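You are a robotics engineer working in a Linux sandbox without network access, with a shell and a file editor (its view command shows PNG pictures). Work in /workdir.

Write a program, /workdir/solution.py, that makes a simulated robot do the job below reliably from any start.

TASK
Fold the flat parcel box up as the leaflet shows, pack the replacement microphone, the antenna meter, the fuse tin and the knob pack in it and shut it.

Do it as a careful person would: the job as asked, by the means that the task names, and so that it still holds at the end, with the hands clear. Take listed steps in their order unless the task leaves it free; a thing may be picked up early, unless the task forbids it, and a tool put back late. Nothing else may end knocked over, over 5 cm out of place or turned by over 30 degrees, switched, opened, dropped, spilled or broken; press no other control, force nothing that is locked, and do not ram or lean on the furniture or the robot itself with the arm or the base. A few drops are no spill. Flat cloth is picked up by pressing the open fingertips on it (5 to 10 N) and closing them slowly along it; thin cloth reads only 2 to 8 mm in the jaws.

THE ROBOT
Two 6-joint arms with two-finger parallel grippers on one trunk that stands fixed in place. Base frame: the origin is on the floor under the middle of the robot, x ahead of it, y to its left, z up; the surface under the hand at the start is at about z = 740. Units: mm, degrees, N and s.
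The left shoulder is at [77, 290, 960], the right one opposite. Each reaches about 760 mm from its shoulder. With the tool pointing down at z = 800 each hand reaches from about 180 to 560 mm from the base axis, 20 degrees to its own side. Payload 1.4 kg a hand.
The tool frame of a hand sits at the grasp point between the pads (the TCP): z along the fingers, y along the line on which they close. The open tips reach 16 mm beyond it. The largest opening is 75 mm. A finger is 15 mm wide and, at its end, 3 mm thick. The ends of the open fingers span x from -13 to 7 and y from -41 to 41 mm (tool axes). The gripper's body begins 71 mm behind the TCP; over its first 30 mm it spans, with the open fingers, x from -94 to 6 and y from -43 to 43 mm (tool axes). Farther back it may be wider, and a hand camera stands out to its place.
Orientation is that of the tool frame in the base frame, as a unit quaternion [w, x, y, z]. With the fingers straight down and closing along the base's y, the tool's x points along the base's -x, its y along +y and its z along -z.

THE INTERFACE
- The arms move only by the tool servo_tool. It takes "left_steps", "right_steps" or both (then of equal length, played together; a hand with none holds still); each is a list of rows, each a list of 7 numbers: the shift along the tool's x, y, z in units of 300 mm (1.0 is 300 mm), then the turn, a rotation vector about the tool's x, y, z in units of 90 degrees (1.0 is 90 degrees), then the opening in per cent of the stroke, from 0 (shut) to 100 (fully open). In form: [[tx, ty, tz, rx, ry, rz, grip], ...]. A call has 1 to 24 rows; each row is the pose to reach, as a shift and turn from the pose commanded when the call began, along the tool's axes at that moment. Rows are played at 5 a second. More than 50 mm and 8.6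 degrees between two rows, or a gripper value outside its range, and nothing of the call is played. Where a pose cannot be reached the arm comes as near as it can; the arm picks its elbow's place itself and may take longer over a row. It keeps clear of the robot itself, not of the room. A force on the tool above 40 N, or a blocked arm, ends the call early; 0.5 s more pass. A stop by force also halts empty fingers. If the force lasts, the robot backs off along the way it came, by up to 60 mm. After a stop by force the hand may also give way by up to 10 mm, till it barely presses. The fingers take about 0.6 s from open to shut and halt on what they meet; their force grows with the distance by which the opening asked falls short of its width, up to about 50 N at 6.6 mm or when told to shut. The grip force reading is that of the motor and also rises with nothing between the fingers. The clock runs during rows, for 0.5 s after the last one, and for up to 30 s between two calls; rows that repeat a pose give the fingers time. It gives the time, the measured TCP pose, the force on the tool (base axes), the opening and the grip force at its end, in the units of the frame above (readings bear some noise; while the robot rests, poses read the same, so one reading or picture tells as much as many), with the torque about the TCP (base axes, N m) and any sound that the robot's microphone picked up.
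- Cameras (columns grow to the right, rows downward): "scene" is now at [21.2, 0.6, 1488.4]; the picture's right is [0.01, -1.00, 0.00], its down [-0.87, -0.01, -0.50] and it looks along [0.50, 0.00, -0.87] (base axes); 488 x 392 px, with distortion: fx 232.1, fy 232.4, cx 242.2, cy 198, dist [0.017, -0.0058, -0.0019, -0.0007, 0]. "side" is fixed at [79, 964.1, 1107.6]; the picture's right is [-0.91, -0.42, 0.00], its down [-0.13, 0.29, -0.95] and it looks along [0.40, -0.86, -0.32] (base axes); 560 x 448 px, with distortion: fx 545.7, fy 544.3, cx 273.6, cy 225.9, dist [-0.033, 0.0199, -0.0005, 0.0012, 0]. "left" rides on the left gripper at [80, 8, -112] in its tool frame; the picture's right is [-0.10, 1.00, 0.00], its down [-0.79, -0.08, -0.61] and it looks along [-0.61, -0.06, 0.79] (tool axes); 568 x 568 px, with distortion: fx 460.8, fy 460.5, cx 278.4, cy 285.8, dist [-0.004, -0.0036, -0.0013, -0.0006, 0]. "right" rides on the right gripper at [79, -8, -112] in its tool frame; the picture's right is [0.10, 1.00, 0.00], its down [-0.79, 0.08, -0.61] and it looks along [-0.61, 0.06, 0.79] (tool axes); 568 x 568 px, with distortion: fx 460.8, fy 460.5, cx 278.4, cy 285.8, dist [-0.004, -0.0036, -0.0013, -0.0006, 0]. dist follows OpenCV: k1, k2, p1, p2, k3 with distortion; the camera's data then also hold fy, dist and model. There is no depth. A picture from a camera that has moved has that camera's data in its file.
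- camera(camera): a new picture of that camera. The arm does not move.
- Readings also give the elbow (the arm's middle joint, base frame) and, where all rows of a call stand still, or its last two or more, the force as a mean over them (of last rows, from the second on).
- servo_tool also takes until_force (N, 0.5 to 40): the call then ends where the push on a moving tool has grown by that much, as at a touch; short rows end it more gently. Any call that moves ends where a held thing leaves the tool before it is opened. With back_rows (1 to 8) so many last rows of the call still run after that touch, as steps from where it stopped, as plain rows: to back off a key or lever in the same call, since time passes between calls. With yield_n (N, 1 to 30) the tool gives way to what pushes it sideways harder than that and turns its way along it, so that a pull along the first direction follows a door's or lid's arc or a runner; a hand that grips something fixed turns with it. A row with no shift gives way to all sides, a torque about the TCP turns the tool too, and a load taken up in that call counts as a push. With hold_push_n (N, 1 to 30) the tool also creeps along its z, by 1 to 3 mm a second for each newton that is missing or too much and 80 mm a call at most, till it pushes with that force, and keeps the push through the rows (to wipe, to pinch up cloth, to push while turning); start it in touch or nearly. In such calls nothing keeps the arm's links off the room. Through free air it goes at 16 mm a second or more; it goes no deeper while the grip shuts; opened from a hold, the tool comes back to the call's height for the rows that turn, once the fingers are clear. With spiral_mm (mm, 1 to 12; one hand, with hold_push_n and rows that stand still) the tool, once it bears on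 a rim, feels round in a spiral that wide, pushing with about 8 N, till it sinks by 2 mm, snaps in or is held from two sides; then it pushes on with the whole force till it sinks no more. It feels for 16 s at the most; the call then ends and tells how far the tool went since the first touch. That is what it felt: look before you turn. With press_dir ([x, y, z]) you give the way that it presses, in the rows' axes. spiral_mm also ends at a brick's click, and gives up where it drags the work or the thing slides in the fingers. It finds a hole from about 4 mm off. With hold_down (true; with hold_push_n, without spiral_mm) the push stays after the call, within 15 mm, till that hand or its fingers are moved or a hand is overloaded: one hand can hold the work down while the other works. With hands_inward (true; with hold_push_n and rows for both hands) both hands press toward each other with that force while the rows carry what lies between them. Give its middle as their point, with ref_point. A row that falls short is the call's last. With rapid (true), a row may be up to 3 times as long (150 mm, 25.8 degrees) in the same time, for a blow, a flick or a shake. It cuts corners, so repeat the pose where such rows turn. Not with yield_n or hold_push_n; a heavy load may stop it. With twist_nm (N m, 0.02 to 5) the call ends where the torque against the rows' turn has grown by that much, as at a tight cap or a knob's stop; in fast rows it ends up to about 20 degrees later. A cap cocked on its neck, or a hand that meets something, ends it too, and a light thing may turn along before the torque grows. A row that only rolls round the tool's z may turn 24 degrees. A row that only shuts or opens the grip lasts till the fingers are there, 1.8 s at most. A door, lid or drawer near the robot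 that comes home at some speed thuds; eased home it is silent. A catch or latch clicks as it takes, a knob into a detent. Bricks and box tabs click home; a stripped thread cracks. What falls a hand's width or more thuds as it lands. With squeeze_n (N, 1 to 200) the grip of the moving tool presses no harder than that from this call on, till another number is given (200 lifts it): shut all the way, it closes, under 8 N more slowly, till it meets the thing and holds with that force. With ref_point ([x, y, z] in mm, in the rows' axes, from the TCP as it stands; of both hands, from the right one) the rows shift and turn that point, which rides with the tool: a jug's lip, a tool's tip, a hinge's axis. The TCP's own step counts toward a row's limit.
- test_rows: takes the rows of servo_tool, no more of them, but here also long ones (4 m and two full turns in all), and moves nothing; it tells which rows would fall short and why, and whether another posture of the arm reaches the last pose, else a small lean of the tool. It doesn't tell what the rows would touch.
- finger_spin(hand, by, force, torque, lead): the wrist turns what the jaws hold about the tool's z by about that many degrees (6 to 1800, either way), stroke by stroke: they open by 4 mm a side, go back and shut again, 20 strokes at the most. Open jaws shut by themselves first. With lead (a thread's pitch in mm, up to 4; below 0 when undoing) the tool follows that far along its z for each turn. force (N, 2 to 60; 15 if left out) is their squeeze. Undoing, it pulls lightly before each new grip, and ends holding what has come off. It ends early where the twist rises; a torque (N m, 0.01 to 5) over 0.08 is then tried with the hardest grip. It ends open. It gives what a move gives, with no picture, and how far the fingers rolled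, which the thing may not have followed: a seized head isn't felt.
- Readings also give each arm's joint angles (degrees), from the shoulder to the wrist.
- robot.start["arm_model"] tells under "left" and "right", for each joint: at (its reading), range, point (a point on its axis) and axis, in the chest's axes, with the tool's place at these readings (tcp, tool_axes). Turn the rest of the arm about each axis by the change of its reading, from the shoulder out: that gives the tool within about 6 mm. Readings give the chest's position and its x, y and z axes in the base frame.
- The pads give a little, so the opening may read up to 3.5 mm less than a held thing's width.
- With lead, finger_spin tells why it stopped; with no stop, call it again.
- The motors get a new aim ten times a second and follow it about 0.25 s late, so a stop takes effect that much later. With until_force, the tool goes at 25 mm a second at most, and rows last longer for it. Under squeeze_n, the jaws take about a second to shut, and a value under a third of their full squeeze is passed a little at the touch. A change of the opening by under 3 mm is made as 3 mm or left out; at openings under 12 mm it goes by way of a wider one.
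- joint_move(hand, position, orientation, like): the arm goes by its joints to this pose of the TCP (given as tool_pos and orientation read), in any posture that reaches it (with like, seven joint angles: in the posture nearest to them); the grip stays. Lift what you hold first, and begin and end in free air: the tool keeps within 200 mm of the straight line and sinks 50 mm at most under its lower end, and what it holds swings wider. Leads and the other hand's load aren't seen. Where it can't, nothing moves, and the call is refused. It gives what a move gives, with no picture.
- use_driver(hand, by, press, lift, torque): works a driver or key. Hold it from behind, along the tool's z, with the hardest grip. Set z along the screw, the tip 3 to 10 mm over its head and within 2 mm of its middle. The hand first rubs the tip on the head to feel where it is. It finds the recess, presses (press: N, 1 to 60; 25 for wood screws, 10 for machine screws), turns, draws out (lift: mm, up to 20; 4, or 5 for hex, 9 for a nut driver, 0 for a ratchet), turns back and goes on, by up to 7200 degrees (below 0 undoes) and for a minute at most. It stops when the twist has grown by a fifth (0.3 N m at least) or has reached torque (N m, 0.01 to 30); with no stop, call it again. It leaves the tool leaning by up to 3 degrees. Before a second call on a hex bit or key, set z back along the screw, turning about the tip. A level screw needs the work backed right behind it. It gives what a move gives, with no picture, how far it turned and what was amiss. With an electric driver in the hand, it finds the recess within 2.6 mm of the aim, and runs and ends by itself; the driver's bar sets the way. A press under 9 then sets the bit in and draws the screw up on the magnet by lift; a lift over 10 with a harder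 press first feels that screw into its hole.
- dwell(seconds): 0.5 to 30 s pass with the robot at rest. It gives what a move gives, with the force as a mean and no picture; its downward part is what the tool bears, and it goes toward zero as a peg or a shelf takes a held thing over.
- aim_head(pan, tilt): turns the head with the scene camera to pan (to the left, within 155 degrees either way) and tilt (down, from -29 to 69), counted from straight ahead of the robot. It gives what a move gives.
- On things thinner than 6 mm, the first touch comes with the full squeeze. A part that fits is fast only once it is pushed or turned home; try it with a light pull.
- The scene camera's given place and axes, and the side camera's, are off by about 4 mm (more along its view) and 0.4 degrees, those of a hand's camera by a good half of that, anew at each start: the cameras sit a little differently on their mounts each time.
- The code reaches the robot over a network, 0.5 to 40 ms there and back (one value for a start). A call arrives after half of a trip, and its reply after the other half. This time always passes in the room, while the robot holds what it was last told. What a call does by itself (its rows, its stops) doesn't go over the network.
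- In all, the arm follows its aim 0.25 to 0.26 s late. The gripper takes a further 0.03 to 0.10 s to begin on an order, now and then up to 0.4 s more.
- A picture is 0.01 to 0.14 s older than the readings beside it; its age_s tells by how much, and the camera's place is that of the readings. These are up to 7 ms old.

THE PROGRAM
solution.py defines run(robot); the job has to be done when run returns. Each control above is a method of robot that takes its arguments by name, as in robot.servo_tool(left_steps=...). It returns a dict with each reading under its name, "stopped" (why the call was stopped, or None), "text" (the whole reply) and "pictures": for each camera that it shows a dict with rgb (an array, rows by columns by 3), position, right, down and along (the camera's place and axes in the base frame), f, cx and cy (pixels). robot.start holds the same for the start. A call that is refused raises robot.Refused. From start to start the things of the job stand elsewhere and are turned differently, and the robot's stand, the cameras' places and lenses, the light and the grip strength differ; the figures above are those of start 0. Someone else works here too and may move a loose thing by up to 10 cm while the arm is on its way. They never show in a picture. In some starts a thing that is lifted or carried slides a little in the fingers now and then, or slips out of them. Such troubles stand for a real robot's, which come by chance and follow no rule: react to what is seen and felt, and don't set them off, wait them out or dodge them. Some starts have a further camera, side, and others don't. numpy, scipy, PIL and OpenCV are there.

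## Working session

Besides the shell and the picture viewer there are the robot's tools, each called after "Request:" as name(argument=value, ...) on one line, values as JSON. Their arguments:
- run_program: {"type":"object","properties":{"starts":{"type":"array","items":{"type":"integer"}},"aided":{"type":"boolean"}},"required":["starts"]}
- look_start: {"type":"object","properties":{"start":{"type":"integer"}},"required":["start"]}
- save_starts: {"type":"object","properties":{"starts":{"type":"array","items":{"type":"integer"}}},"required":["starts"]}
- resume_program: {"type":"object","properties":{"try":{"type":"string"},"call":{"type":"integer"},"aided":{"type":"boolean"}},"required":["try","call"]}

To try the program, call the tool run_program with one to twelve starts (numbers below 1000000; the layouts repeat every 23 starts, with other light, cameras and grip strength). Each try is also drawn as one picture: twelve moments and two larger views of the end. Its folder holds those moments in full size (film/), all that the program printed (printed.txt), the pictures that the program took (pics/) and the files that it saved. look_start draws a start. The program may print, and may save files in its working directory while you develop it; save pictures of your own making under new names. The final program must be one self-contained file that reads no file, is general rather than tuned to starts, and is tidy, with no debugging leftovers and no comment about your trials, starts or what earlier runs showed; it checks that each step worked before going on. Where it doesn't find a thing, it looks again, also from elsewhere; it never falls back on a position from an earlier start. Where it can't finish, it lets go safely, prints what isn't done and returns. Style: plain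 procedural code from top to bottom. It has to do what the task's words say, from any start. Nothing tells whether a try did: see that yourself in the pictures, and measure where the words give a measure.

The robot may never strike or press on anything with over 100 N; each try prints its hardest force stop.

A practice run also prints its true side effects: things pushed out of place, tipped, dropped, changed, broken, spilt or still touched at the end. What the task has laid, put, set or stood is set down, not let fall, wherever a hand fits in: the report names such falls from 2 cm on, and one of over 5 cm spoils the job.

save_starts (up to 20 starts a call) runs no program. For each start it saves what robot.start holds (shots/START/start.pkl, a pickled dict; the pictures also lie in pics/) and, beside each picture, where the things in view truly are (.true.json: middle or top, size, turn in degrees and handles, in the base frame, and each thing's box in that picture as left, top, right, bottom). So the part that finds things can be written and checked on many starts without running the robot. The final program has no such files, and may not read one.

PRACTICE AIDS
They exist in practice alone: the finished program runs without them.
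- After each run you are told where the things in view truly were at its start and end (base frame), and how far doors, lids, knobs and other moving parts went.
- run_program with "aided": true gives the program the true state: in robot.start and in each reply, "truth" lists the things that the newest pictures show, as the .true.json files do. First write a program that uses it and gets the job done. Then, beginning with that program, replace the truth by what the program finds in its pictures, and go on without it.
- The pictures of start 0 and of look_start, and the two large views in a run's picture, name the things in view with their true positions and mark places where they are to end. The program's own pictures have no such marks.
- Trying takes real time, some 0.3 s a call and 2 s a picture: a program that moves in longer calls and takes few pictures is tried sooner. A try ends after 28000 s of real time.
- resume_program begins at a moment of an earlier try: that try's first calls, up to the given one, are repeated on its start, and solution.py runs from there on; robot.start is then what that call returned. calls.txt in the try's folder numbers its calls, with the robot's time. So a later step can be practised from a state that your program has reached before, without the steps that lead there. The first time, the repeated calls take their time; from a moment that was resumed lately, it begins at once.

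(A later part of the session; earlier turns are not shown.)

View /workdir/start0/pics/000_scene.png

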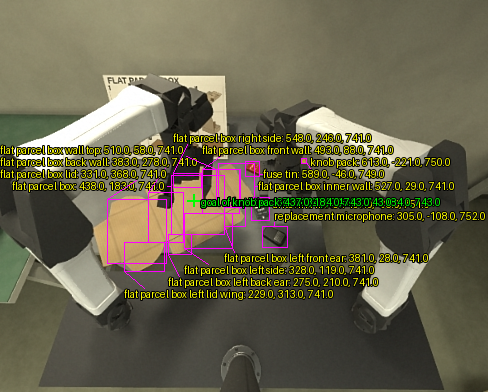

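```bash
cd /workdir && ls runs | tr '\n' ' '; ls runs/039_start7; cat runs/039_start7/printed.txt | cut -c1-220 | head -60; ls *.py
```

```text
003_start1 004_start1 005_start7 006_start7 007_start7 008_start12 008_start7 009_start7 010_start7 011_start7 012_start7 013_start7 014_start7 015_start1 015_start14 015_start19 015_start7 016_start7 017_start7 018_start7 019_start7 020_start7 021_start7 022_start7 023_start7 024_start7 025_start7 026_start7 027_start7 028_start7 029_start7 030_start7 031_start7 032_start7 033_start7 034_start7 035_start7 036_start7 037_start7 038_start7 039_start7 calls.pkl
calls.txt
ck_ajar.pkl
film
film.png
log.pkl
pics
printed.txt
solution.py
   travel right wanted 18 got 18
[654] stop r [  0.7 -82.5  50.9] e [ 0.7 -0.   0.9] r [ 0.4 -0.1 -0.1] f [0. 0. 0.] op 0.0 0.0 BW=42? FW=89 IW=98 LBE=82? LFE=89 LLW=88 LS=88 L=32 LF=55 RBE=89 RFE=89? RLW=89? RS=88 WT=80 box [408, 111, 741] -4 0 
{'front': 89.6, 'top': 80.9, 'inner': 98.4, 'back': np.float64(23.672796407114646), 'lid': 32.6, 'flap': 55.0, 'near side': 88.8, 'near wing': 88.0, 'near front ear': 89.6, 'near back ear': 82.0, 'far side': 88.8, 'far w
   travel left wanted 14 got 14
[660] raise l [ -2.  151.2  43.9] e [-2.  -0.7 -1. ] r [-0.2  0.3 -0.1] f [0.2 0.1 0.1] op 0.0 29.8 BW=25 box [409, 112, 741] -4 0 
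[661] raise l [ -1.1 140.1  62.8] e [-1.1  0.8  2. ] r [-0.  -0.9 -0.6] f [ 0.5 -0.3 -0.3] op 0.0 29.0 BW=37 LBE=84 L=34 box [409, 112, 741] -4 0 
[662] raise l [  1.9 125.4  75.5] e [1.9 2.2 2.3] r [ 0.3 -1.4 -0.7] f [ 0.6 -0.8 -0.9] op 0.0 29.6 BW=48 LBE=86 L=36 box [409, 112, 741] -4 0 
[663] raise l [  0.8 105.6  82.8] e [0.8 0.8 1.3] r [ 0.4 -1.3 -0.9] f [ 0.6 -1.1 -1.2] op 0.0 29.7 BW=61 LBE=87 L=39 box [409, 112, 741] -4 0 
[664] raise l [ 0.6 86.4 84.5] e [ 0.6  1.4 -0.5] r [ 0.7 -0.6 -0.4] f [ 0.6 -1.3 -1.2] op 0.0 29.7 BW=75 L=41 box [409, 112, 741] -4 0 
[665] raise l [ 0.4 66.4 83.9] e [0.4 1.3 0.2] r [ 0.5 -0.7 -0.7] f [ 0.7 -1.6 -1.4] op 0.0 30.2 BW=88 LBE=89 L=43 box [409, 112, 741] -4 0 
[666] lid l [ 0.2 65.2 84.3] e [ 0.2  2.2 -1.7] r [ 1.  -0.5 -0.2] f [ 0.6 -1.9 -1.2] op 0.0 29.6  box [409, 112, 741] -4 0 
[667] lid l [ 0.4 53.6 92.7] e [ 0.4  1.  -0.3] r [ 0.7 -0.6 -0.4] f [ 0.6 -2.  -1.2] op 0.0 29.7 BW=90 L=45 box [409, 112, 741] -4 0 
[668] lid l [ -0.5  38.3 100.9] e [-0.5 -0.9  0.2] r [-0.1 -0.4 -0.8] f [ 0.6 -1.9 -1.2] op 0.0 29.7 L=50 box [409, 112, 741] -4 0 
[669] lid l [ -0.   23.8 107.2] e [-0.  -0.7  0.5] r [-0.1 -0.5 -0.6] f [ 0.6 -1.8 -1.2] op 0.0 29.6 L=54 box [409, 112, 741] -4 0 
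[670] lid l [ -1.4   8.5 110. ] e [-1.4 -1.1 -1.9] r [ 0.5 -0.4 -0.7] f [ 0.6 -1.4 -0.8] op 0.0 29.8 L=58 box [409, 112, 741] -4 0 
[671] lid l [ -1.5   0.7 115.5] e [-1.5  0.4 -0.5] r [ 0.5 -0.5 -0.3] f [ 0.7 -1.5 -0.8] op 0.0 29.4  box [409, 112, 741] -3 0 
   fold {'back': 90, 'lid': 58, 'flap': 54, 'near wing': 88, 'far wing': 89}
MARK ajar call 674 t 1008.6
   fold {'back': 90, 'lid': 57, 'flap': 54, 'near wing': 88, 'far wing': 89}
[681] flap r [   1.4 -100.2  109.7] e [1.4 0.2 1.2] r [ 0.3 -0.1  0.2] f [-0.1  0.  -0.2] op 0.0 0.1  box [409, 111, 741] -3 0 
[682] flap r [  1.2 -98.6 103. ] e [ 1.2 -1.7  1.5] r [-0.2  0.   0. ] f [-0.1  0.3 -0.5] op 0.0 0.0 LF=59 box [409, 111, 741] -3 0 
[683] flap r [  1.  -94.4  95.3] e [ 1.  -2.1  0.2] r [-0.2  0.  -0.1] f [-0.2  0.5 -0.6] op 0.0 0.0 LF=68 box [409, 111, 741] -3 0 
[684] flap r [  0.6 -89.3  89.5] e [ 0.6 -2.6 -0.1] r [-0.1  0.3 -0.2] f [-0.3  0.8 -0.7] op 0.0 0.1 BW=89 LF=75 box [409, 111, 741] -3 0 
[685] flap r [  0.5 -82.9  83.8] e [ 0.5 -2.4 -1. ] r [-0.   0.4 -0. ] f [-0.4  1.  -0.6] op 0.0 0.0 L=60 LF=83 box [409, 111, 741] -3 0 
[686] flap r [  0.2 -75.7  79.5] e [ 0.2 -2.1 -1.4] r [0.1 0.5 0.1] f [-0.5  1.1 -0.5] op 0.0 0.1 LF=92 box [409, 111, 741] -3 0 
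[687] flap r [  0.1 -70.6  76.3] e [ 0.1 -4.4 -1.9] r [-0.3  1.   0. ] f [-0.5  1.5 -0.4] op 0.0 0.0 LF=99 box [409, 111, 741] -3 0 ROOM 38
[689] in l [ -1.1  -4.1 116.1] e [-1.1 -0.9  5.7] r [-0.4 -0.5 -0.3] f [ 1.4 -2.1 -2.3] op 0.0 29.8  box [409, 111, 741] -3 0 ROOM 36
[691] in l [ -0.2  -8.2 110.4] e [-0.2 -1.8  5.8] r [-0.7 -0.3 -0.3] f [ 1.9 -2.5 -3.5] op 0.0 29.7 BW=90 L=63 LF=103 box [409, 111, 741] -3 0 ROOM 36
[693] in l [  1.7  -9.4 101.4] e [ 1.7 -0.4  2.9] r [-0.1 -0.9 -0.2] f [ 2.  -2.6 -4.2] op 0.0 29.6 BW=89 L=70 LF=100 box [411, 111, 741] -4 0 ROOM 36
[695] in l [  2.  -10.8  93.9] e [2.  0.5 1.6] r [ 0.3 -0.9 -0.1] f [ 2.  -2.9 -4.6] op 0.0 29.9 L=75 LF=99 box [412, 112, 741] -4 0 ROOM 34
   fold {'back': 88, 'lid': 75, 'flap': 99, 'near wing': 88, 'far wing': 89}
[700] down l [ -0.7 -16.5  79.2] e [-0.7  2.4 -4.3] r [ 0.8 -0.3  0.1] f [ 1.8 -2.9 -3.8] op 0.0 29.4 L=84 LF=94 box [412, 112, 741] -4 0 
[701] down l [  0.6 -22.9  74.7] e [ 0.6 -2.5 -0.2] r [ 0.2 -0.9 -0.6] f [ 1.5 -2.3 -3.4] op 0.0 29.8 L=87 LF=92 box [412, 111, 741] -4 0 
[702] down l [  0.7 -24.   69.7] e [ 0.7 -3.   3.5] r [-0.3 -0.7 -0.8] f [ 1.6 -2.2 -3.9] op 0.0 29.7 L=90 LF=89 box [412, 111, 741] -4 0 
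[704] pressed l [ -1.3 -19.   62.5] e [-1.3  2.  -3.7] r [ 0.6  0.1 -0. ] f [ 0.  0. -8.] op 0.0 28.9 L=93 LF=86 box [412, 111, 741] -4 0 
   fold {'back': 88, 'lid': 93, 'flap': 86, 'near wing': 88, 'far wing': 89}
[709] shut l [  2.9 -17.  150.3] e [3.  2.5 7.8] r [-0.6 -0.9  0.2] f [0. 0. 0.] op 0.0 29.6  box [411, 112, 741] -4 0 
arm.py
cal1.py
cal2.py
cal3.py
ds.py
geo.py
lib.py
mont.py
off.py
solution.py
t1.py
t10.py
t11.py
t12.py
t13.py
t14.py
t15.py
t16.py
t17.py
t18.py
t19.py
t2.py
t20.py
t21.py
t22.py
t3.py
t4.py
t5.py
t6.py
t7.py
t8.py
t9.py
tab.py
```

View /workdir/runs/039_start7/film.png

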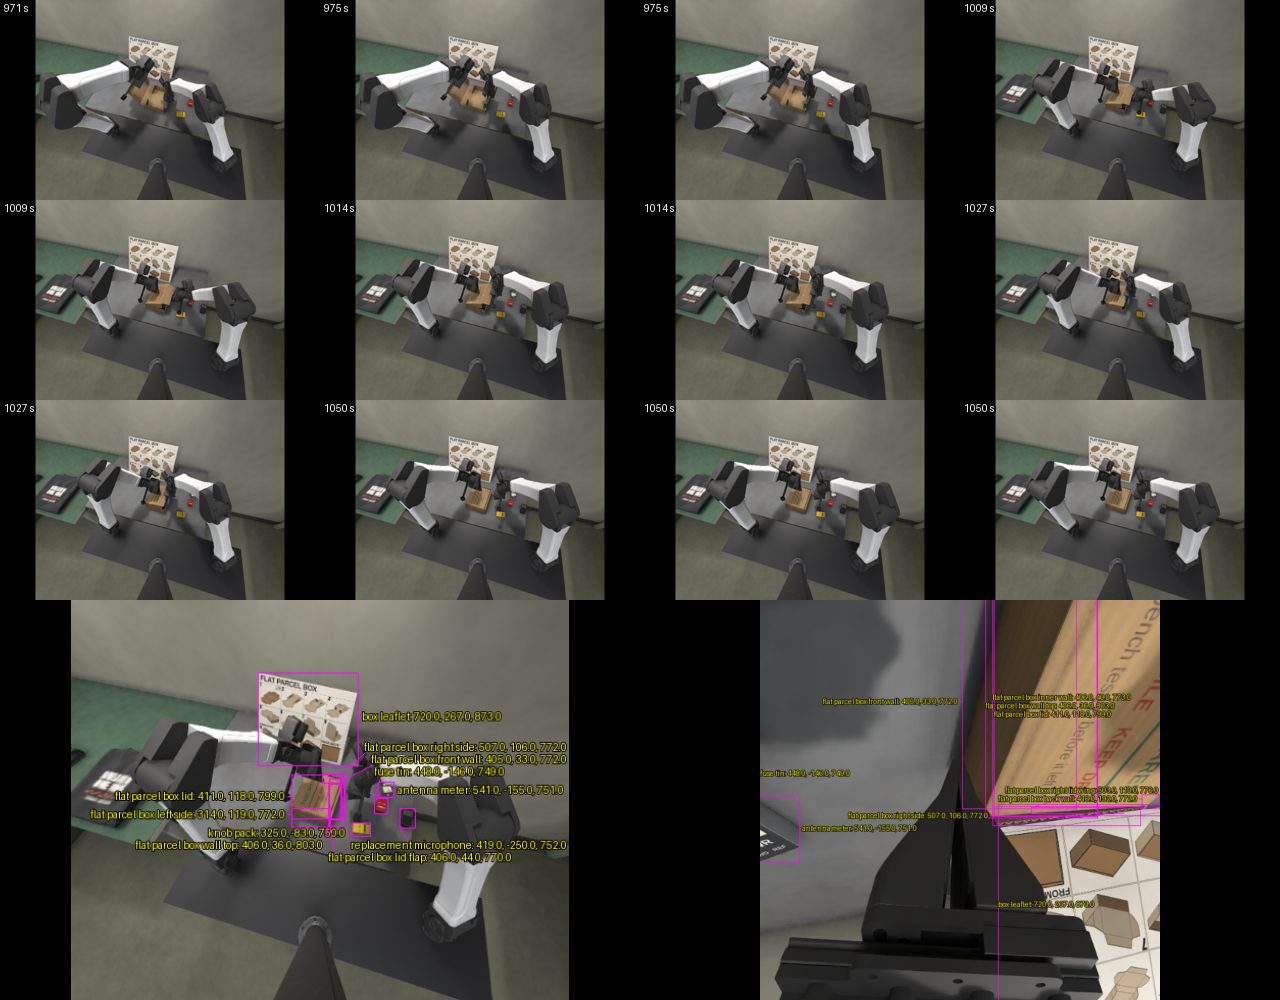

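```bash
cd /workdir && for r in 021 026; do echo "## $r"; cat runs/${r}_start7/printed.txt | cut -c1-190 | head -50; done
```

```text
## 021
now 0.1 lean 8
[93] press l [-92.6  21.2   4.9] e [-3.1  1.2  0.9] r [-0.   0.7  0.1] F [ 1  3 25] op 74.5 0.1  box [426, 161, 742] 6 0 
  NOTE 94 stopped in row 5 (left hand): the force on the tool passed its limit at 40 N (the readings are from after the stop); the commanded pose is now the measured one []
[94] sq l [-96.7  20.    4.1] e [ 0.  0. -0.] r [0. 0. 0.] F [-1  0  4] op 63.7 0.7  box [426, 161, 741] 6 0 
[95] roll 18 l [-102.    20.5    4.6] e [-4.7  0.5 -0.7] r [ 0.2  0.9 -0.1] F [-4  0 16] op 55.6 13.5 LS=20 box [428, 161, 741] 6 0 
[96] back l [-103.2   20.9    4.1] e [-9.7  0.9  0.1] r [ 0.1  2.  -0.1] F [ 1  0 13] op 55.6 14.0 LS=7 box [428, 161, 741] 6 0 
[97] open l [-94.4  19.1   7.8] e [-0.9 -0.9  0.8] r [ 0.   0.6 -0.1] F [3 0 0] op 74.5 0.1 LS=4 box [428, 161, 741] 6 0 
[98] clear l [-124.1   16.7   39.6] e [ 3.9 -3.3  2.9] r [-0.5 -0.9 -0.3] F [ 0  1 -2] op 74.5 0.0 LS=4 box [428, 161, 741] 6 0 
now 4.4 lean 9
[108] press l [-91.7  24.4   4.7] e [-2.3  4.4  0.7] r [-0.1  0.7  0.9] F [ 2  1 23] op 74.2 0.0 LS=4 box [428, 161, 741] 6 0 
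[109] sq l [-98.7  23.7   3.6] e [-5.3  3.7 -0.4] r [0.1 1.5 0.9] F [-4  3 21] op 64.0 11.0 LS=4 box [427, 161, 741] 6 0 
[111] roll 44 l [-99.   21.9   4.2] e [-2.7  1.9 -2.5] r [ 0.6 -0.2  0.3] F [-4  0 15] op 56.3 12.0 LS=49 box [429, 162, 741] 6 0 
[112] back l [-100.3   22.8    4.6] e [-6.8  2.8  0.6] r [0.2 1.7 0.6] F [ 0  0 14] op 56.3 11.1 LS=25 box [429, 162, 741] 6 0 
[113] open l [-94.9  17.8   5.5] e [-1.4 -2.2 -1.5] r [-0.4  0.4  0.1] F [ 3 -1 -2] op 74.9 0.1 LS=20 box [429, 162, 741] 6 0 
[114] clear l [-125.1   19.1   59.2] e [ 2.9 -0.9 -0. ] r [-0.3 -0.8  0. ] F [ 0  1 -1] op 74.9 0.0 LS=20 box [429, 162, 741] 6 0 
now 20.4 lean 9
[121] press l [-90.7  22.    4.6] e [-3.1  2.   0.6] r [0.4 0.3 0. ] F [ 1  2 23] op 74.5 0.0 LS=20 box [429, 162, 741] 6 0 
[122] sq l [-97.1  22.3   3.4] e [-6.5  2.3 -0.7] r [0.4 1.5 0.4] F [-3  0 21] op 66.1 7.2 LS=20 box [429, 162, 741] 6 0 
[124] roll 44 l [-97.6  20.2   3.9] e [ 0.   0.2 -4.1] r [ 0.2 -0.5  0.2] F [-4 -1 16] op 54.6 12.0 LS=61 box [430, 162, 741] 6 0 
[125] back l [-100.2   20.8    4.3] e [-6.7  0.8  0.3] r [-0.3  1.3  0.3] F [ 0  0 15] op 54.6 11.2 LS=32 box [430, 162, 741] 6 0 
[126] open l [-93.9  18.7   5.8] e [-0.4 -1.3 -1.2] r [-0.5  0.3  0.2] F [ 3  0 -1] op 74.5 0.1 LS=31 box [430, 162, 741] 6 0 
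[127] clear l [-122.8   17.7   77.9] e [ 5.2 -2.3  2.7] r [-0.9 -1.7 -0. ] F [1 2 0] op 74.5 0.0 LS=31 box [430, 162, 741] 6 0 
now 31.6 lean 10
[137] press l [-83.9  19.2   6.3] e [ 1.  -0.8  2.3] r [-0.1 -0.3 -0. ] F [ 2  2 22] op 74.2 0.0 LS=31 box [430, 162, 741] 6 0 
[138] sq l [-94.8  19.6   3.4] e [-4.3 -0.4 -0.7] r [0.1 1.3 0.2] F [-1  0 17] op 60.9 6.5 LS=31 box [429, 162, 741] 6 0 
[140] roll 44 l [-98.   18.6   5.6] e [ 1.8 -1.4 -4.5] r [ 0.3 -0.7  0.2] F [-4 -1 16] op 43.4 8.4 LS=81 box [430, 162, 741] 6 0 
[141] back l [-98.1  19.2   6. ] e [-4.6 -0.8  2. ] r [-0.3  0.7 -0.1] F [-1 -1 13] op 37.8 3.6 LS=56 box [430, 162, 741] 6 0 
[142] open l [-93.9  17.3   7.7] e [-0.4 -2.7  0.7] r [-0.6 -0.  -0.1] F [ 3  0 -1] op 74.9 0.0 LS=43 box [430, 163, 741] 6 0 
[143] clear l [-122.7   16.3   87.8] e [ 5.3 -3.7  1.4] r [-0.8 -1.3 -0.1] F [ 1  1 -2] op 74.9 0.0 LS=43 box [430, 163, 741] 6 0 
now 43.8 lean 11
[148] around l [-125.4   19.    23.6] e [ 0.6 -1.   0.5] r [-0.4 -0.2 -0.1] F [ 2 -2 -1] op 50.8 0.0 LS=43 box [430, 163, 741] 6 0 
[149] gripped l [-106.2   15.8   35. ] e [19.8 -4.2 11.9] r [-1.2 -4.9  0.4] F [0 0 0] op 2.4 27.1 LS=72 box [432, 162, 742] 6 0 
[150] upright l [-77.1  17.5  34.4] e [19.4 -2.5 10.9] r [-0.8 -4.1  0.8] F [-3  3  7] op 2.4 26.9 LS=83 box [431, 162, 741] 6 0 
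[151] carried l [-70.8   5.5  36.5] e [ 25.7 -14.5  13. ] r [-3.5 -5.5  0.2] F [ 2 -4  4] op 2.4 27.4 BW=2 LS=82 box [420, 167, 744] -1 2 
[152] over 136 l [-62.7   7.6  27.2] e [ 18.  -12.4  10.4] r [-3.2 -3.3  2.6] F [1 0 5] op 2.4 26.9 LS=130 box [403, 171, 741] -1 0 
[153] waited l [-63.5   7.7  27.1] e [ 17.2 -12.3  10.3] r [-3.2 -3.2  2.5] F [ 2 -1  6] op 2.4 26.4 LS=130 box [402, 171, 741] -1 0 
[159] back l [-110.2   12.7   33.4] e [-9.6 -7.3 10.3] r [-2.4  1.8 -0.8] F [-8  7 38] op 2.4 26.9 LS=80 box [382, 174, 741] -1 0 
[161] rest l [-99.9  20.7  86.7] e [12.4  0.7  1.7] r [ 0.7 -3.   1.4] F [ 0  1 -2] op 40.2 0.1 LS=76 box [384, 173, 742] -1 0 
MARK near call 162 t 230.6
now 0.1 lean 9
[171] press l [85.5 22.3 -1.2] e [-4.   2.3 -5.2] r [ 0.   0.4 -0.1] F [ 0  1 20] op 74.9 0.0 LS=76 RBE=0 box [384, 173, 741] -1 0 
[172] sq l [97.8 22.9 -0.2] e [ 1.5  2.9 -4.1] r [-0.1 -1.2 -0.3] F [ 0  1 10] op 58.4 9.3 LS=76 RBE=0 RS=2 box [383, 173, 741] -1 0 
[173] roll 18 l [96.3 23.   1.9] e [ 2.4  3.  -2.2] r [ 1.  -1.5  0.6] F [ 3 -1 10] op 57.7 9.8 LS=76 RBE=0 RS=22 box [383, 173, 741] -1 0 
[174] back l [97.  22.1 -0.4] e [ 3.5  2.1 -4.4] r [ 0.4 -0.6  0.4] F [-3  1 17] op 57.4 9.0 LS=76 RBE=0 RS=8 box [383, 173, 741] -1 0 
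[175] open l [91.2 22.5  1.4] e [-2.3  2.5 -5.6] r [0.3 0.6 0.5] F [-5  0  1] op 74.9 0.0 LS=76 RBE=0 RS=7 box [383, 173, 741] -1 0 
[176] clear l [129.3  21.4  35.5] e [ 1.3  1.4 -1.2] r [ 0.2 -0.3  0.2] F [-1  0 -1] op 74.9 0.1 LS=76 RBE=0 RS=7 box [383, 173, 741] -1 0 
now 7.7 lean 9
[186] press l [85.9 21.  -0.8] e [-3.3  1.  -4.8] r [-0.2  0.1  0.2] F [-4  1 18] op 74.9 0.1 LS=76 RBE=0 RS=7 box [383, 173, 741] -1 0 
[187] sq l [96.7 21.6 -0.4] e [ 0.7  1.6 -4.3] r [-0.2 -0.9 -0.2] F [ 3 -1 12] op 58.4 13.1 LS=76 RBE=0 RS=9 box [383, 173, 741] -1 0 
  NOTE 188 stopped in row 20 (left hand): the arm was blocked (hand on something outside); the commanded pose is now the measured one []
## 026
[254] behind l [-114.6   19.3   42.7] e [ 1.4 -0.7  0.4] r [-0.1 -0.1  0.5] F [-3  0  0] op 74.9 0.1 LS=81 RS=76 box [389, 175, 741] -1 0 
[255] over 138.0 l [-65.2  21.   31.7] e [-5.2  1.   7.4] r [-0.3  1.2  0.1] F [-7 -1 11] op 74.9 0.6 LBE=-4 LFE=-5 LS=139 box [389, 175, 741] -1 0 
[256] over 139.4 l [-64.4  21.2  30.9] e [-4.4  1.2  6.7] r [-0.2  1.3  0.1] F [-6  1 10] op 74.9 0.8 LBE=-8 LFE=-8 LS=140 box [389, 175, 741] -1 0 
[257] over 141.0 l [-63.5  21.2  30.1] e [-3.5  1.2  5.8] r [-0.2  1.2  0.1] F [-6  0 10] op 74.9 0.9 LBE=-10 LFE=-10 box [389, 175, 741] -1 0 
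[258] over 142.5 l [-62.6  21.1  29.5] e [-2.6  1.1  5.2] r [-0.1  1.2  0.6] F [-6  2 11] op 74.9 0.8 LBE=-13 LFE=-13 LS=142 box [389, 175, 741] -1 0 
[259] over 143.5 l [-62.1  21.1  28.9] e [-2.1  1.1  4.6] r [-0.1  1.1  0.6] F [-7  1 11] op 74.9 0.4 LBE=-15 LFE=-15 box [389, 175, 741] -1 0 
[260] over 144.2 l [-62.1  21.4  28.2] e [-2.   1.4  3.9] r [-0.   1.1  0.6] F [-7 -1 12] op 74.9 0.8 LBE=-17 LFE=-17 LS=144 box [389, 175, 741] -1 0 
[261] over 145.6 l [-61.1  21.3  27.5] e [-1.1  1.3  3.3] r [-0.   0.9  0.6] F [-8  1 12] op 74.9 0.8 LBE=-19 LFE=-19 box [389, 175, 741] -1 0 
[263] waited l [-59.6  21.5  25.5] e [0.4 1.5 1.2] r [0.  0.7 0.7] F [-8 -1 11] op 74.9 0.7 LBE=-28 LFE=-28 LS=148 box [389, 175, 741] -1 0 
[266] rest l [-105.3   17.6   95.6] e [11.3 -2.4  3.6] r [-0.8 -2.4  0.5] F [ 0  0 -1] op 74.9 0.0 LBE=-12 LFE=-12 LS=88 box [389, 175, 741] -1 0 
[273] behind l [122.4  20.9  39.9] e [ 0.7  0.9 -1.3] r [ 0.2 -0.2 -0. ] F [-1  0 -2] op 74.9 0.1  box [389, 175, 741] -1 0 
[274] over 140.7 l [67.  21.2 27.4] e [7.  1.2 3.1] r [ 0.4 -1.2  0.5] F [3 0 6] op 74.9 0.5 RS=135 box [389, 175, 741] -1 0 
[275] over 141.8 l [66.5 21.7 26.9] e [6.4 1.7 2.6] r [ 0.5 -1.1  0.7] F [3 1 5] op 74.9 0.8 RBE=-2 RFE=-2 box [389, 175, 741] -1 0 
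[276] over 143.6 l [65.4 21.7 26.1] e [5.3 1.7 1.8] r [ 0.5 -1.   0.6] F [4 0 6] op 74.9 0.8 RBE=-3 RFE=-3 RS=137 box [389, 175, 741] -1 0 
[277] over 145.0 l [64.4 21.8 25.6] e [4.4 1.8 1.3] r [ 0.6 -0.9  0.3] F [4 0 7] op 74.9 0.5 RBE=-5 RFE=-5 box [389, 175, 741] -1 0 
[278] over 145.3 l [64.3 22.  25.5] e [4.3 2.  1.2] r [ 0.7 -1.   0.1] F [5 0 7] op 74.9 0.5 RBE=-6 RFE=-6 RS=139 box [389, 175, 741] -1 0 
[279] over 147.6 l [63.  21.4 24.4] e [3.  1.4 0.1] r [ 0.8 -0.8  0. ] F [ 3  1 10] op 74.9 0.6 RBE=-8 RFE=-8 box [389, 175, 741] -1 0 
[280] over 151.7 l [60.  21.4 22.9] e [-0.   1.4 -1.4] r [ 0.8 -0.4 -0.2] F [ 5  0 10] op 74.9 0.4 RBE=-10 RFE=-10 RS=141 box [389, 175, 741] -1 0 
[281] waited l [58.8 21.7 21.3] e [-1.2  1.7 -3. ] r [ 0.9 -0.2 -0.3] F [ 5  0 10] op 74.9 0.7 RBE=-16 RFE=-16 RS=143 box [389, 175, 741] -1 0 
[284] rest l [125.   20.   94.3] e [8.4 0.  2.2] r [ 0.2 -1.5  0. ] F [0 0 0] op 74.9 0.0 RBE=-3 RFE=-3 RS=85 box [389, 175, 742] -1 0 
MARK sides call 285 t 407.6
[298] hold r [  72.7 -201.1   -0.2] e [-7.3 -4.1 -4.7] r [-1.   1.   0.4] F [ 1  1 20] op 0.0 38.1  box [389, 175, 742] -1 0 
[303] around l [ -98.9 -111.2   38.2] e [-0.9  0.6 -1.3] r [0.2 0.1 0. ] F [0 0 2] op 43.8 0.1  box [389, 175, 742] -1 0 
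[304] gripped l [ -99.4 -111.4   37.7] e [-1.4  0.4 -1.7] r [ 0.   0.3 -0.2] F [-1  0  2] op 2.4 21.5 LFE=0 box [389, 175, 742] -1 0 
[307] waited l [-76.8 -46.3  39.4] e [-0.5  1.2 -1.2] r [ 0.1  0.1 -0.7] F [ 3  0 -1] op 2.4 22.4 LFE=141 LS=86 box [388, 174, 742] -1 0 
[311] rest l [-52.1 -83.9  87. ] e [ 8.5 -5.1  1.9] r [-0.9 -1.6  0.1] F [-1 -1  0] op 30.4 0.1 LFE=81 box [388, 174, 742] -1 0 
[326] hold r [ -67.1 -195.     0.4] e [-7.1 -3.  -5. ] r [-0.6  1.2 -0.1] F [-2  1 22] op 0.0 39.0  box [389, 175, 742] -1 0 
[335] around l [ 101.1 -113.7   40.1] e [ 0.6 -1.9  0.8] r [-0.2 -0.2 -0.2] F [ 0 -1  0] op 44.4 0.0  box [389, 175, 742] -1 0 
[336] gripped l [ 100.8 -113.9   40.6] e [ 0.4 -2.1  1.2] r [-0.3 -0.2 -0.1] F [3 0 0] op 2.4 25.1 RFE=0 RS=87 box [389, 175, 742] -1 0 
[339] waited l [ 76.3 -45.3  41.6] e [-0.   2.1  1. ] r [-0.1  0.1  0.6] F [ 2  0 -1] op 2.4 24.7 RFE=141 box [389, 175, 742] -1 0 
[343] rest l [ 66.9 -83.2  81.5] e [ 4.2 -2.  -5.6] r [-0.3 -0.7 -0.2] F [-1 -1 -1] op 30.4 0.0 RFE=81 RS=85 box [389, 175, 742] -1 0 
[349] around l [-99.3 112.4  39.1] e [ 0.3  0.6 -0.3] r [ 0.3  0.1 -0.2] F [0 1 2] op 44.4 0.1  box [389, 175, 742] -1 0 
[350] gripped l [-100.6  111.9   38.3] e [-1.   0.1 -1.1] r [ 0.2  0.2 -0.1] F [0 2 2] op 2.4 23.3 LBE=0 box [389, 175, 742] -1 0 
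[353] waited l [-76.7  49.   40.7] e [-0.3  1.6  0.1] r [ 0.6 -0.1  0.4] F [ 3 -1 -2] op 2.4 23.1 LBE=141 box [389, 175, 743] -1 1 
[357] rest l [-54.1  78.8  85. ] e [ 7.9 -1.5 -0.3] r [-0.3 -1.7 -0.1] F [-1  0 -2] op 30.4 0.0 LBE=81 box [389, 175, 742] -1 0 
[364] around l [101.  110.8  39.6] e [ 0.9 -1.   0.3] r [-0.1 -0.2 -0.1] F [-3  1  0] op 44.4 0.1  box [389, 175, 742] -1 0 
[365] gripped l [ 99.4 112.4  39.1] e [-0.7  0.6 -0.2] r [ 0.1  0.2 -0. ] F [-2 -1  0] op 2.4 23.4 RBE=0 RS=87 box [389, 175, 742] -1 0 
[368] waited l [76.7 46.6 40.3] e [ 0.4 -0.8 -0.3] r [-0.  -0.  -0.5] F [ 5 -1  1] op 2.4 23.7 RBE=141 box [389, 175, 742] -1 0 
[372] rest l [66.8 80.8 83.5] e [ 3.6  0.4 -2.8] r [ 0.  -0.5  0.4] F [0 1 0] op 30.4 0.1 RBE=81 RS=85 box [389, 175, 742] -1 0 
MARK ears call 373 t 557.2
[388] press l [ -23.  -142.3    3.5] e [-1.  -1.3 -0.9] r [-0.7  0.6  0.2] F [-2  3 14] op 72.1 0.1  box [388, 173, 742] -1 0 
[390] sq l [ -21.7 -147.     3.8] e [ 0.3 -4.7 -0.6] r [-1.   0.3  0.5] F [ 1 -2  9] op 61.9 6.3  box [388, 171, 742] -1 0 
[392] roll 40 l [ -20.5 -149.8   10. ] e [ 1.5 -2.5  2. ] r [-0.2 -0.8 -0.6] F [ 1  0 16] op 50.8 7.7 IW=31 LFE=83 LS=90 WT=10 box [387, 175, 741] 0 0 
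  NOTE 393 stopped in row 5 (left hand): the held thing left the tool; the commanded pose is now the measured one []
[393] back l [ -18.6 -150.6    4.3] e [0. 0. 0.] r [0. 0. 0.] F [0 1 2] op 39.2 0.5 FW=-1 IW=7 LFE=81 LS=89 WT=-3 box [387, 175, 743] 0 0 
[395] clear l [ -16.4 -176.6   50.2] e [ 5.6  0.9 -2.3] r [-0.6 -0.6  0.2] F [ 0  0 -1] op 74.9 0.0 IW=10 WT=-1 box [387, 174, 742] 0 0 
[404] hold l [-1.2 36.7  4.2] e [-1.2  1.7 -0.8] r [ 0.5  0.2 -0.2] F [ 0 -1 23] op 0.0 0.0 FW=0 box [387, 174, 741] 0 0 
MARK held call 404 t 609.5
[412] behind r [ -12.7 -217.     2.2] e [-2.7 -3.   0.2] r [-0.2  0.4  0.1] F [-4 -3  5] op 0.0 37.7  box [387, 174, 741] 0 0 
[413] touch r [  -4.5 -204.8    6.7] e [5.5 0.2 3.7] r [ 0.9 -0.9 -0.1] F [-3 -5  2] op 0.0 38.3  box [387, 174, 741] 0 0 
```

```bash
cd /workdir && for r in 029 030 031; do echo "## $r"; cat runs/${r}_start7/printed.txt | cut -c1-170 | grep -v "around\|gripped" | head -34; done
```

```text
## 029
[300] hold r [  75.2 -199.     0.3] e [-4.8 -2.  -3.9] r [-0.8  0.5  0.5] f [  0.   0. -20.] op 0.0 38.2 LBE=-12 LFE=-12? LS=88 RBE=-3 RFE=-3 RS=85 box [389, 174, 742] -1
[310] waited l [-82.9 -41.4  45.9] e [-1.3  0.6 -0.5] r [ 0.2  0.5 -0.4] f [0. 0. 0.] op 2.4 23.1 LFE=152 LS=86 box [387, 174, 743] -1 1 
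[314] rest l [-51.7 -78.3  93.1] e [ 8.6 -3.2  1.9] r [-0.9 -1.6  0.3] f [0. 0. 0.] op 30.4 0.1 LFE=88 box [388, 174, 742] -1 0 
[326] hold r [ -70.7 -193.3   -0.2] e [-10.7  -1.3  -5.9] r [-0.5  1.6  0.9] f [  0.   0. -20.] op 0.0 38.2  box [388, 174, 742] -1 0 
[340] waited l [ 83.2 -42.9  49.3] e [ 1.6 -1.   3. ] r [ 0.1 -0.6  0.1] f [0. 0. 0.] op 2.4 25.2 RFE=152 RS=87 box [388, 174, 743] -1 0 
[344] rest l [ 67.6 -77.4  88.3] e [ 4.4 -1.3 -5.8] r [ 0.  -0.9  0.3] f [0. 0. 0.] op 30.4 0.2 RFE=89 RS=85 box [388, 174, 742] -1 0 
[356] waited l [-81.6  43.2  45.7] e [-0.   1.2 -0.7] r [ 0.3 -0.   0.4] f [0. 0. 0.] op 2.4 27.6 LBE=152 box [388, 174, 742] -1 0 
[360] rest l [-58.7  75.3  89.1] e [ 5.7 -0.5 -1. ] r [-0.6 -1.1  0.3] f [0. 0. 0.] op 30.4 0.1 LBE=82 box [388, 174, 742] -1 0 
[373] waited l [82.9 41.6 45.7] e [ 1.3 -0.3 -0.7] r [-0.  -0.3 -0.4] f [0. 0. 0.] op 2.4 26.0 RBE=152 RS=87 box [388, 174, 742] -1 0 
[377] rest l [64.1 76.2 85.3] e [ 2.6 -0.3 -6.9] r [ 0.  -0.3  0. ] f [0. 0. 0.] op 30.1 0.0 RBE=89 RS=85 box [388, 174, 742] -1 0 
MARK ears call 378 t 600.8
[391] press l [ -23.7 -135.     2.7] e [-1.7  1.2 -1.2] r [-0.8  1.2  0.6] f [  0.   0. -18.] op 74.5 0.0  box [386, 171, 742] -1 0 
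[393] sq l [ -22.5 -140.5    3.3] e [-0.5 -4.9 -0.6] r [-1.9  0.4  0.7] f [  0.   0. -18.] op 67.5 5.2 WT=1 box [386, 171, 742] -1 0 
[394] roll 10 l [ -22.7 -139.     3.7] e [-0.7 -2.6 -0.2] r [-1.   0.2  0.9] f [  0.   0. -18.] op 67.2 3.4 IW=7 WT=7 box [386, 171, 742] -1 0 
[395] roll 20 l [ -22.9 -142.     4.2] e [-0.9 -3.7 -0.4] r [-0.7  0.3  0.6] f [  0.   0. -18.] op 63.0 4.9 IW=12 WT=12 box [386, 171, 742] -1 0 
[396] roll 30 l [ -23.  -141.4    4.9] e [-1.  -3.1 -0.2] r [-0.5  0.5  0.6] f [  0.   0. -18.] op 62.6 3.9 IW=14 WT=20 box [386, 171, 742] -1 0 
[397] roll 40 l [ -22.  -147.2    8.6] e [-0.  -5.6  0.2] r [ 0.1 -1.2 -0.7] f [  0.   0. -18.] op 53.5 7.9 IW=25 LS=89 RFE=86 WT=17 box [386, 172, 742] -1 0 
[398] back l [ -20.3 -149.1    5.2] e [  1.7 -12.9   1.3] r [-3.8 -0.1 -1.8] f [  0.   0. -18.] op 53.5 8.4 IW=20 WT=3 box [386, 172, 742] -1 0 
[400] clear l [ -23.6 -167.6   43.6] e [-1.6  3.1 -8.4] r [0.5 0.7 0.2] f [0. 0. 0.] op 74.9 0.0 IW=6 box [386, 178, 742] -2 0 
[412] hold l [-5.1 36.   4.3] e [-5.1  1.  -1.2] r [ 0.6  0.7 -0. ] f [  0.   0. -20.] op 0.0 0.1  box [386, 178, 741] -2 0 
MARK held call 412 t 654.1
[421] behind r [  -9.2 -213.9    3.2] e [0.8 0.1 1.2] r [ 0.2  0.  -0. ] f [0. 0. 0.] op 0.0 40.5  box [386, 178, 741] -2 0 
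[422] touch r [  -6.  -204.5    6.2] e [4.  0.5 4.2] r [ 1.  -0.7  0. ] f [-0.  2.  0.] op 0.0 40.6  box [386, 178, 741] -2 0 
[423] lift r [  -5.2 -204.1    7.9] e [ 4.8 -2.1  1.9] r [ 0.7 -0.6 -0.5] f [0.  1.8 0.3] op 0.0 41.1  box [386, 178, 741] -2 0 
[424] lift r [  -5.7 -203.2   13.2] e [ 4.3 -5.2 -0.8] r [-0.3 -0.1 -1.1] f [0.  1.8 0.3] op 0.0 40.7 IW=9 WT=6 box [386, 178, 741] -2 0 
[425] lift r [  -5.4 -199.8   24.8] e [ 4.6 -7.8 -3.2] r [-0.8 -0.1 -1.1] f [0.  1.8 0.3] op 0.0 40.4 FW=1 IW=13 WT=9 box [386, 178, 741] -2 0 
[426] lift r [  -5.  -190.2   45.5] e [  5.  -12.2  -4.5] r [-1.6 -0.1 -1.4] f [0.  1.8 0.3] op 0.0 40.8 FW=6 IW=20 WT=15 box [386, 178, 741] -2 0 
[427] lift r [  -3.8 -157.7   75.1] e [ 6.2 -7.7 -0.9] r [-0.8 -0.7 -1.2] f [-0.5  3.  -0.1] op 0.0 40.5 FW=15 IW=31 WT=29 box [386, 178, 741] -2 0 
[428] lift r [  -3.6 -113.2  101.8] e [6.4 4.8 8.8] r [ 1.9 -1.3 -0. ] f [-0.8  3.  -1. ] op 0.0 40.4 FW=43 IW=29 WT=31 box [386, 178, 741] -2 0 
[429] lift r [-10.9 -81.6 102.7] e [-0.9  3.4  2.7] r [ 1.2 -0.   0.3] f [-0.6  2.8 -1.2] op 0.0 40.4 FW=71 IW=22 WT=24 box [386, 178, 741] -2 0 
[430] lift r [-11.5 -62.  102.2] e [-1.5  3.   2.2] r [1.3 0.5 0.6] f [-0.5  2.5 -1.4] op 0.0 40.5 FW=83 RFE=88 box [386, 178, 741] -2 0 
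[431] down 46 r [-11.8 -48.5  98.2] e [-1.8 -1.   1.4] r [0.4 0.5 0.4] f [-0.2  2.9 -1.8] op 0.0 40.5 FW=90 LFE=90 RFE=91 box [386, 178, 741] -2 0 
[432] down 46 r [-11.4 -40.8  99.8] e [-1.4  6.6  3. ] r [ 0.8 -0.1  0.4] f [-0.1  2.  -1.6] op 16.1 0.0 IW=25 WT=27 box [386, 178, 741] -2 0 ROOM 38
[433] down 46 r [-11.6 -36.3 102.2] e [-1.6 11.1  5.4] r [ 1.5 -0.6  0.6] f [-0.1  0.6 -1.3] op 31.8 0.7 IW=26 box [386, 178, 741] -2 0 ROOM 38
## 030
[422] behind r [  -9.6 -217.1    2.3] e [ 0.4 -3.1  0.3] r [-0.5  0.1 -0.2] f [0. 0. 0.] op 0.0 40.8 IW=6 LBE=81 LFE=87 LS=88 RBE=89 RFE=85 RS=85 WT=3 box [386, 178, 741]
[423] touch r [  -7.  -204.     4.7] e [3.  1.  2.7] r [ 1.  -0.5  0.2] f [-0.  2.  0.] op 0.0 40.2  box [386, 178, 741] -2 0 
[438] down 90 r [-11.3 -26.6  66.2] e [-1.3  2.   0.8] r [0.7 0.2 0.7] f [ 0.5 -0.2 -3.4] op 62.3 1.2 FW=90 IW=31 LFE=90 RFE=95 WT=61 box [386, 178, 741] -2 0 ROOM 25
[439] down 105 r [-10.4 -27.4  57.4] e [-0.4  1.2  4.9] r [0.9 0.6 0.4] f [ 0.8  0.1 -4.1] op 56.3 0.9 IW=37 WT=67 box [386, 178, 741] -2 0 ROOM 21
[440] down 120 r [ -9.3 -34.5  38.9] e [ 0.7 -2.5 -2.1] r [-0.4 -0.  -0.1] f [ 0.7  0.3 -4. ] op 52.1 0.6 IW=39 RFE=93 RS=89 WT=88 box [386, 178, 741] -2 0 ROOM 20
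[441] down 135 r [ -8.5 -36.   32. ] e [1.5 1.5 2.2] r [ 0.6 -0.1  0.2] f [ 0.6  0.3 -4.2] op 44.4 0.3 FW=88 RFE=90 WT=96 box [386, 178, 741] -2 0 ROOM 21
[442] down 150 r [ -7.4 -44.6  22.5] e [2.6 1.6 2.4] r [ 0.6  0.  -0.2] f [ 0.4  0.2 -4.4] op 37.1 0.5 IW=52 box [386, 178, 741] -2 0 ROOM 23
[443] down 158 r [ -7.2 -49.3  17.9] e [2.8 2.7 1.9] r [ 0.6 -0.3  0.1] f [ 0.3  0.1 -4.5] op 30.1 0.7 IW=59 box [386, 178, 741] -2 0 ROOM 20
MARK straddle call 443 t 695.5
[444] squeezed r [ -6.  -67.2  17. ] e [4.  4.8 3. ] r [1.5 0.  0. ] f [ 0.  0. -2.] op 24.8 12.8 IW=65 box [386, 178, 741] -2 0 ROOM 21
 z of: [60.0, -10.0]
chest position: [-0.2, -0.1, 959.9]
chest axes: [[1.0, 0.0, 0.0003], [0.0, 1.0, 0.0002], [-0.0003, -0.0002, 1.0]]
head pan, tilt: [15.1, 62.1]
stops so far: 1, the hardest at 40 N
[445] squeezed r [ -6.3 -67.6  16.9] e [3.7 4.4 2.9] r [1.4 0.1 0. ] f [ 0.  0. -2.] op 24.1 23.0 IW=69 WT=93 box [386, 178, 741] -2 0 ROOM 22
 z of: [60.0, -10.0]
chest position: [-0.2, -0.1, 959.9]
chest axes: [[1.0, 0.0, 0.0003], [0.0, 1.0, 0.0002], [-0.0003, -0.0002, 1.0]]
head pan, tilt: [15.1, 62.1]
stops so far: 1, the hardest at 40 N
[446] squeezed r [ -6.2 -67.4  17.4] e [3.8 4.6 3.4] r [ 1.4  0.1 -0.1] f [ 0.  0. -2.] op 22.8 29.5 IW=75 WT=88 box [386, 178, 741] -2 0 ROOM 22
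 z of: [60.0, -10.0]
chest position: [-0.2, -0.1, 959.9]
chest axes: [[1.0, 0.0, 0.0004], [0.0, 1.0, 0.0003], [-0.0004, -0.0003, 1.0]]
head pan, tilt: [15.1, 62.1]
stops so far: 1, the hardest at 40 N
[447] squeezed r [ -6.  -74.8  17.5] e [ 4.  -2.8  3.5] r [-0.2  0.  -0.3] f [ 0.  0. -2.] op 8.8 37.0 FW=89 IW=108 WT=71 box [386, 178, 741] -2 0 ROOM 22
 z of: [60.0, -10.0]
chest position: [-0.2, -0.1, 959.9]
chest axes: [[1.0, 0.0, 0.0004], [0.0, 1.0, 0.0002], [-0.0004, -0.0002, 1.0]]
head pan, tilt: [15.1, 62.1]
stops so far: 1, the hardest at 40 N
[450] rest r [-10.6 -97.7  97.2] e [-0.6 -7.7 -2.8] r [-2.3  0.3 -0.9] f [0. 0. 0.] op 33.6 0.0 IW=101 WT=77 box [386, 178, 741] -2 0 ROOM 22
## 031
   travel right wanted 18 got 18
  HEARD ['heard: click, click']
  NOTE 463 None [('heard', 'click, click')]
[465] seated r [-11.8 -75.2  64.6] e [-1.8  0.6 -1.8] r [-0.1  0.5  0.4] f [  0.   0. -14.] op 3.1 0.1 FW=89 IW=98 LBE=81 LFE=89 LS=88 RBE=88 RFE=89 RS=88 WT=80 box [386,
[466] up r [-10.2 -74.8  89.4] e [ 1.6  0.3 -5.2] r [0.  0.2 0.2] f [0. 0. 0.] op 3.1 0.1  box [386, 175, 742] -2 0 
[481] wall held r [-11.1 -77.7  39.1] e [-1.1 -1.9 -2.9] r [-0.3  0.2 -0.1] f [0. 0. 0.] op 8.8 37.4  box [386, 172, 742] -1 0 
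[490] carried r [-15.2 -76.1  34.6] e [-4.9 -4.1 -7.4] r [-1.2  1.1  0.3] f [  0.   0. -12.] op 8.8 37.5  box [402, 77, 741] 8 0 
MARK carried call 490 t 756.5
[502] press l [-11.8 285.4   3.3] e [-1.8  2.1 -0.1] r [0.5 0.2 0.2] f [  0.   0. -12.] op 67.5 0.3  box [402, 77, 741] 8 0 
[504] sq l [-10.8 288.9   3.5] e [-0.8  1.8  0.2] r [0.1 0.  0.2] f [  0.   0. -12.] op 51.4 10.3  box [402, 77, 741] 8 0 
[505] roll 10 l [-10.5 289.1   4.3] e [-0.5  3.8  0.9] r [ 0.4 -0.3 -0. ] f [  0.   0. -12.] op 51.4 8.4 LF=13 box [402, 77, 741] 8 0 
[506] roll 20 l [-11.1 288.7   4.2] e [-1.1  3.3  0.8] r [ 0.1  0.3 -0.1] f [  0.   0. -12.] op 51.1 6.2 LF=23 box [402, 77, 741] 8 0 
[507] roll 30 l [-10.4 290.2   5.1] e [-0.4  3.6  1.1] r [ 0.7  0.2 -0.1] f [  0.   0. -12.] op 48.6 9.8 LF=33 box [402, 77, 741] 8 0 
[508] roll 44 l [-10.5 289.5   5.7] e [-0.5  3.1  1.3] r [ 0.3  0.2 -0.2] f [  0.   0. -12.] op 48.3 8.1 LF=47 box [402, 77, 741] 8 0 
[509] back l [ -9.6 291.    5.4] e [0.4 5.7 2. ] r [ 1.7 -0.4  0. ] f [  0.   0. -12.] op 47.9 7.7 LF=24 box [402, 77, 741] 8 0 
[511] clear l [ -1.3 321.   57.5] e [8.7 1.2 3.4] r [ 0.5 -2.   0.3] f [0. 0. 0.] op 74.9 0.0 LF=20 box [402, 77, 741] 8 0 
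   travel left wanted 11 got 11
[521] took flap l [-13.7 308.8  24.5] e [ 1.3 -0.8  0.9] r [-0.8 -0.2  0.7] f [0. 0. 0.] op 2.4 22.0 LF=44 box [402, 77, 741] 8 0 
[522] raised l [-11.2 292.6 100.4] e [ 3.8 -0.7  2.1] r [-0.3 -0.2  0. ] f [0.  1.9 0.7] op 2.4 21.8 L=9 LF=31 box [402, 77, 742] 8 0 
[523] raised l [-11.3 240.7 176.4] e [ 3.7  3.2 -2. ] r [ 1.3 -0.9  0.2] f [-0.   1.4  1.4] op 2.4 22.3 L=15 LF=23 WT=81 box [401, 78, 743] 8 1 
[524] raised l [ -8.7 160.9 225.7] e [ 6.3  7.6 -3. ] r [ 2.2 -1.   0.6] f [-0.   0.7  1.9] op 2.4 21.7 LF=15 box [401, 77, 742] 8 0 
[525] raised l [ -7.7  74.8 240.6] e [ 7.3  5.3 -0.3] r [ 1.6 -1.3  0. ] f [-0. -0.  2.] op 2.4 22.4 L=13 LF=10 box [401, 77, 741] 9 0 
[531] rest l [-24.9 232.6 240.9] e [ 2.3 -3.3  0.2] r [ 0.  -0.5 -0.3] f [0. 0. 0.] op 36.4 0.1 LBE=83 L=4? LF=19 box [401, 77, 741] 9 0 
MARK raised call 531 t 823.6
[537] carried r [-14.7 -75.6  34.2] e [-5.8 -0.2 -7.8] r [-0.3  1.3 -0.1] f [  0.   0. -12.] op 8.8 37.6  box [406, 72, 741] 24 0 
Traceback (most recent call last):
  File "solution.py", line 1179, in run
    fold_wing(-1); fold_wing(1)
    ~~~~~~~~~^^^^
  File "solution.py", line 1083, in fold_wing
```

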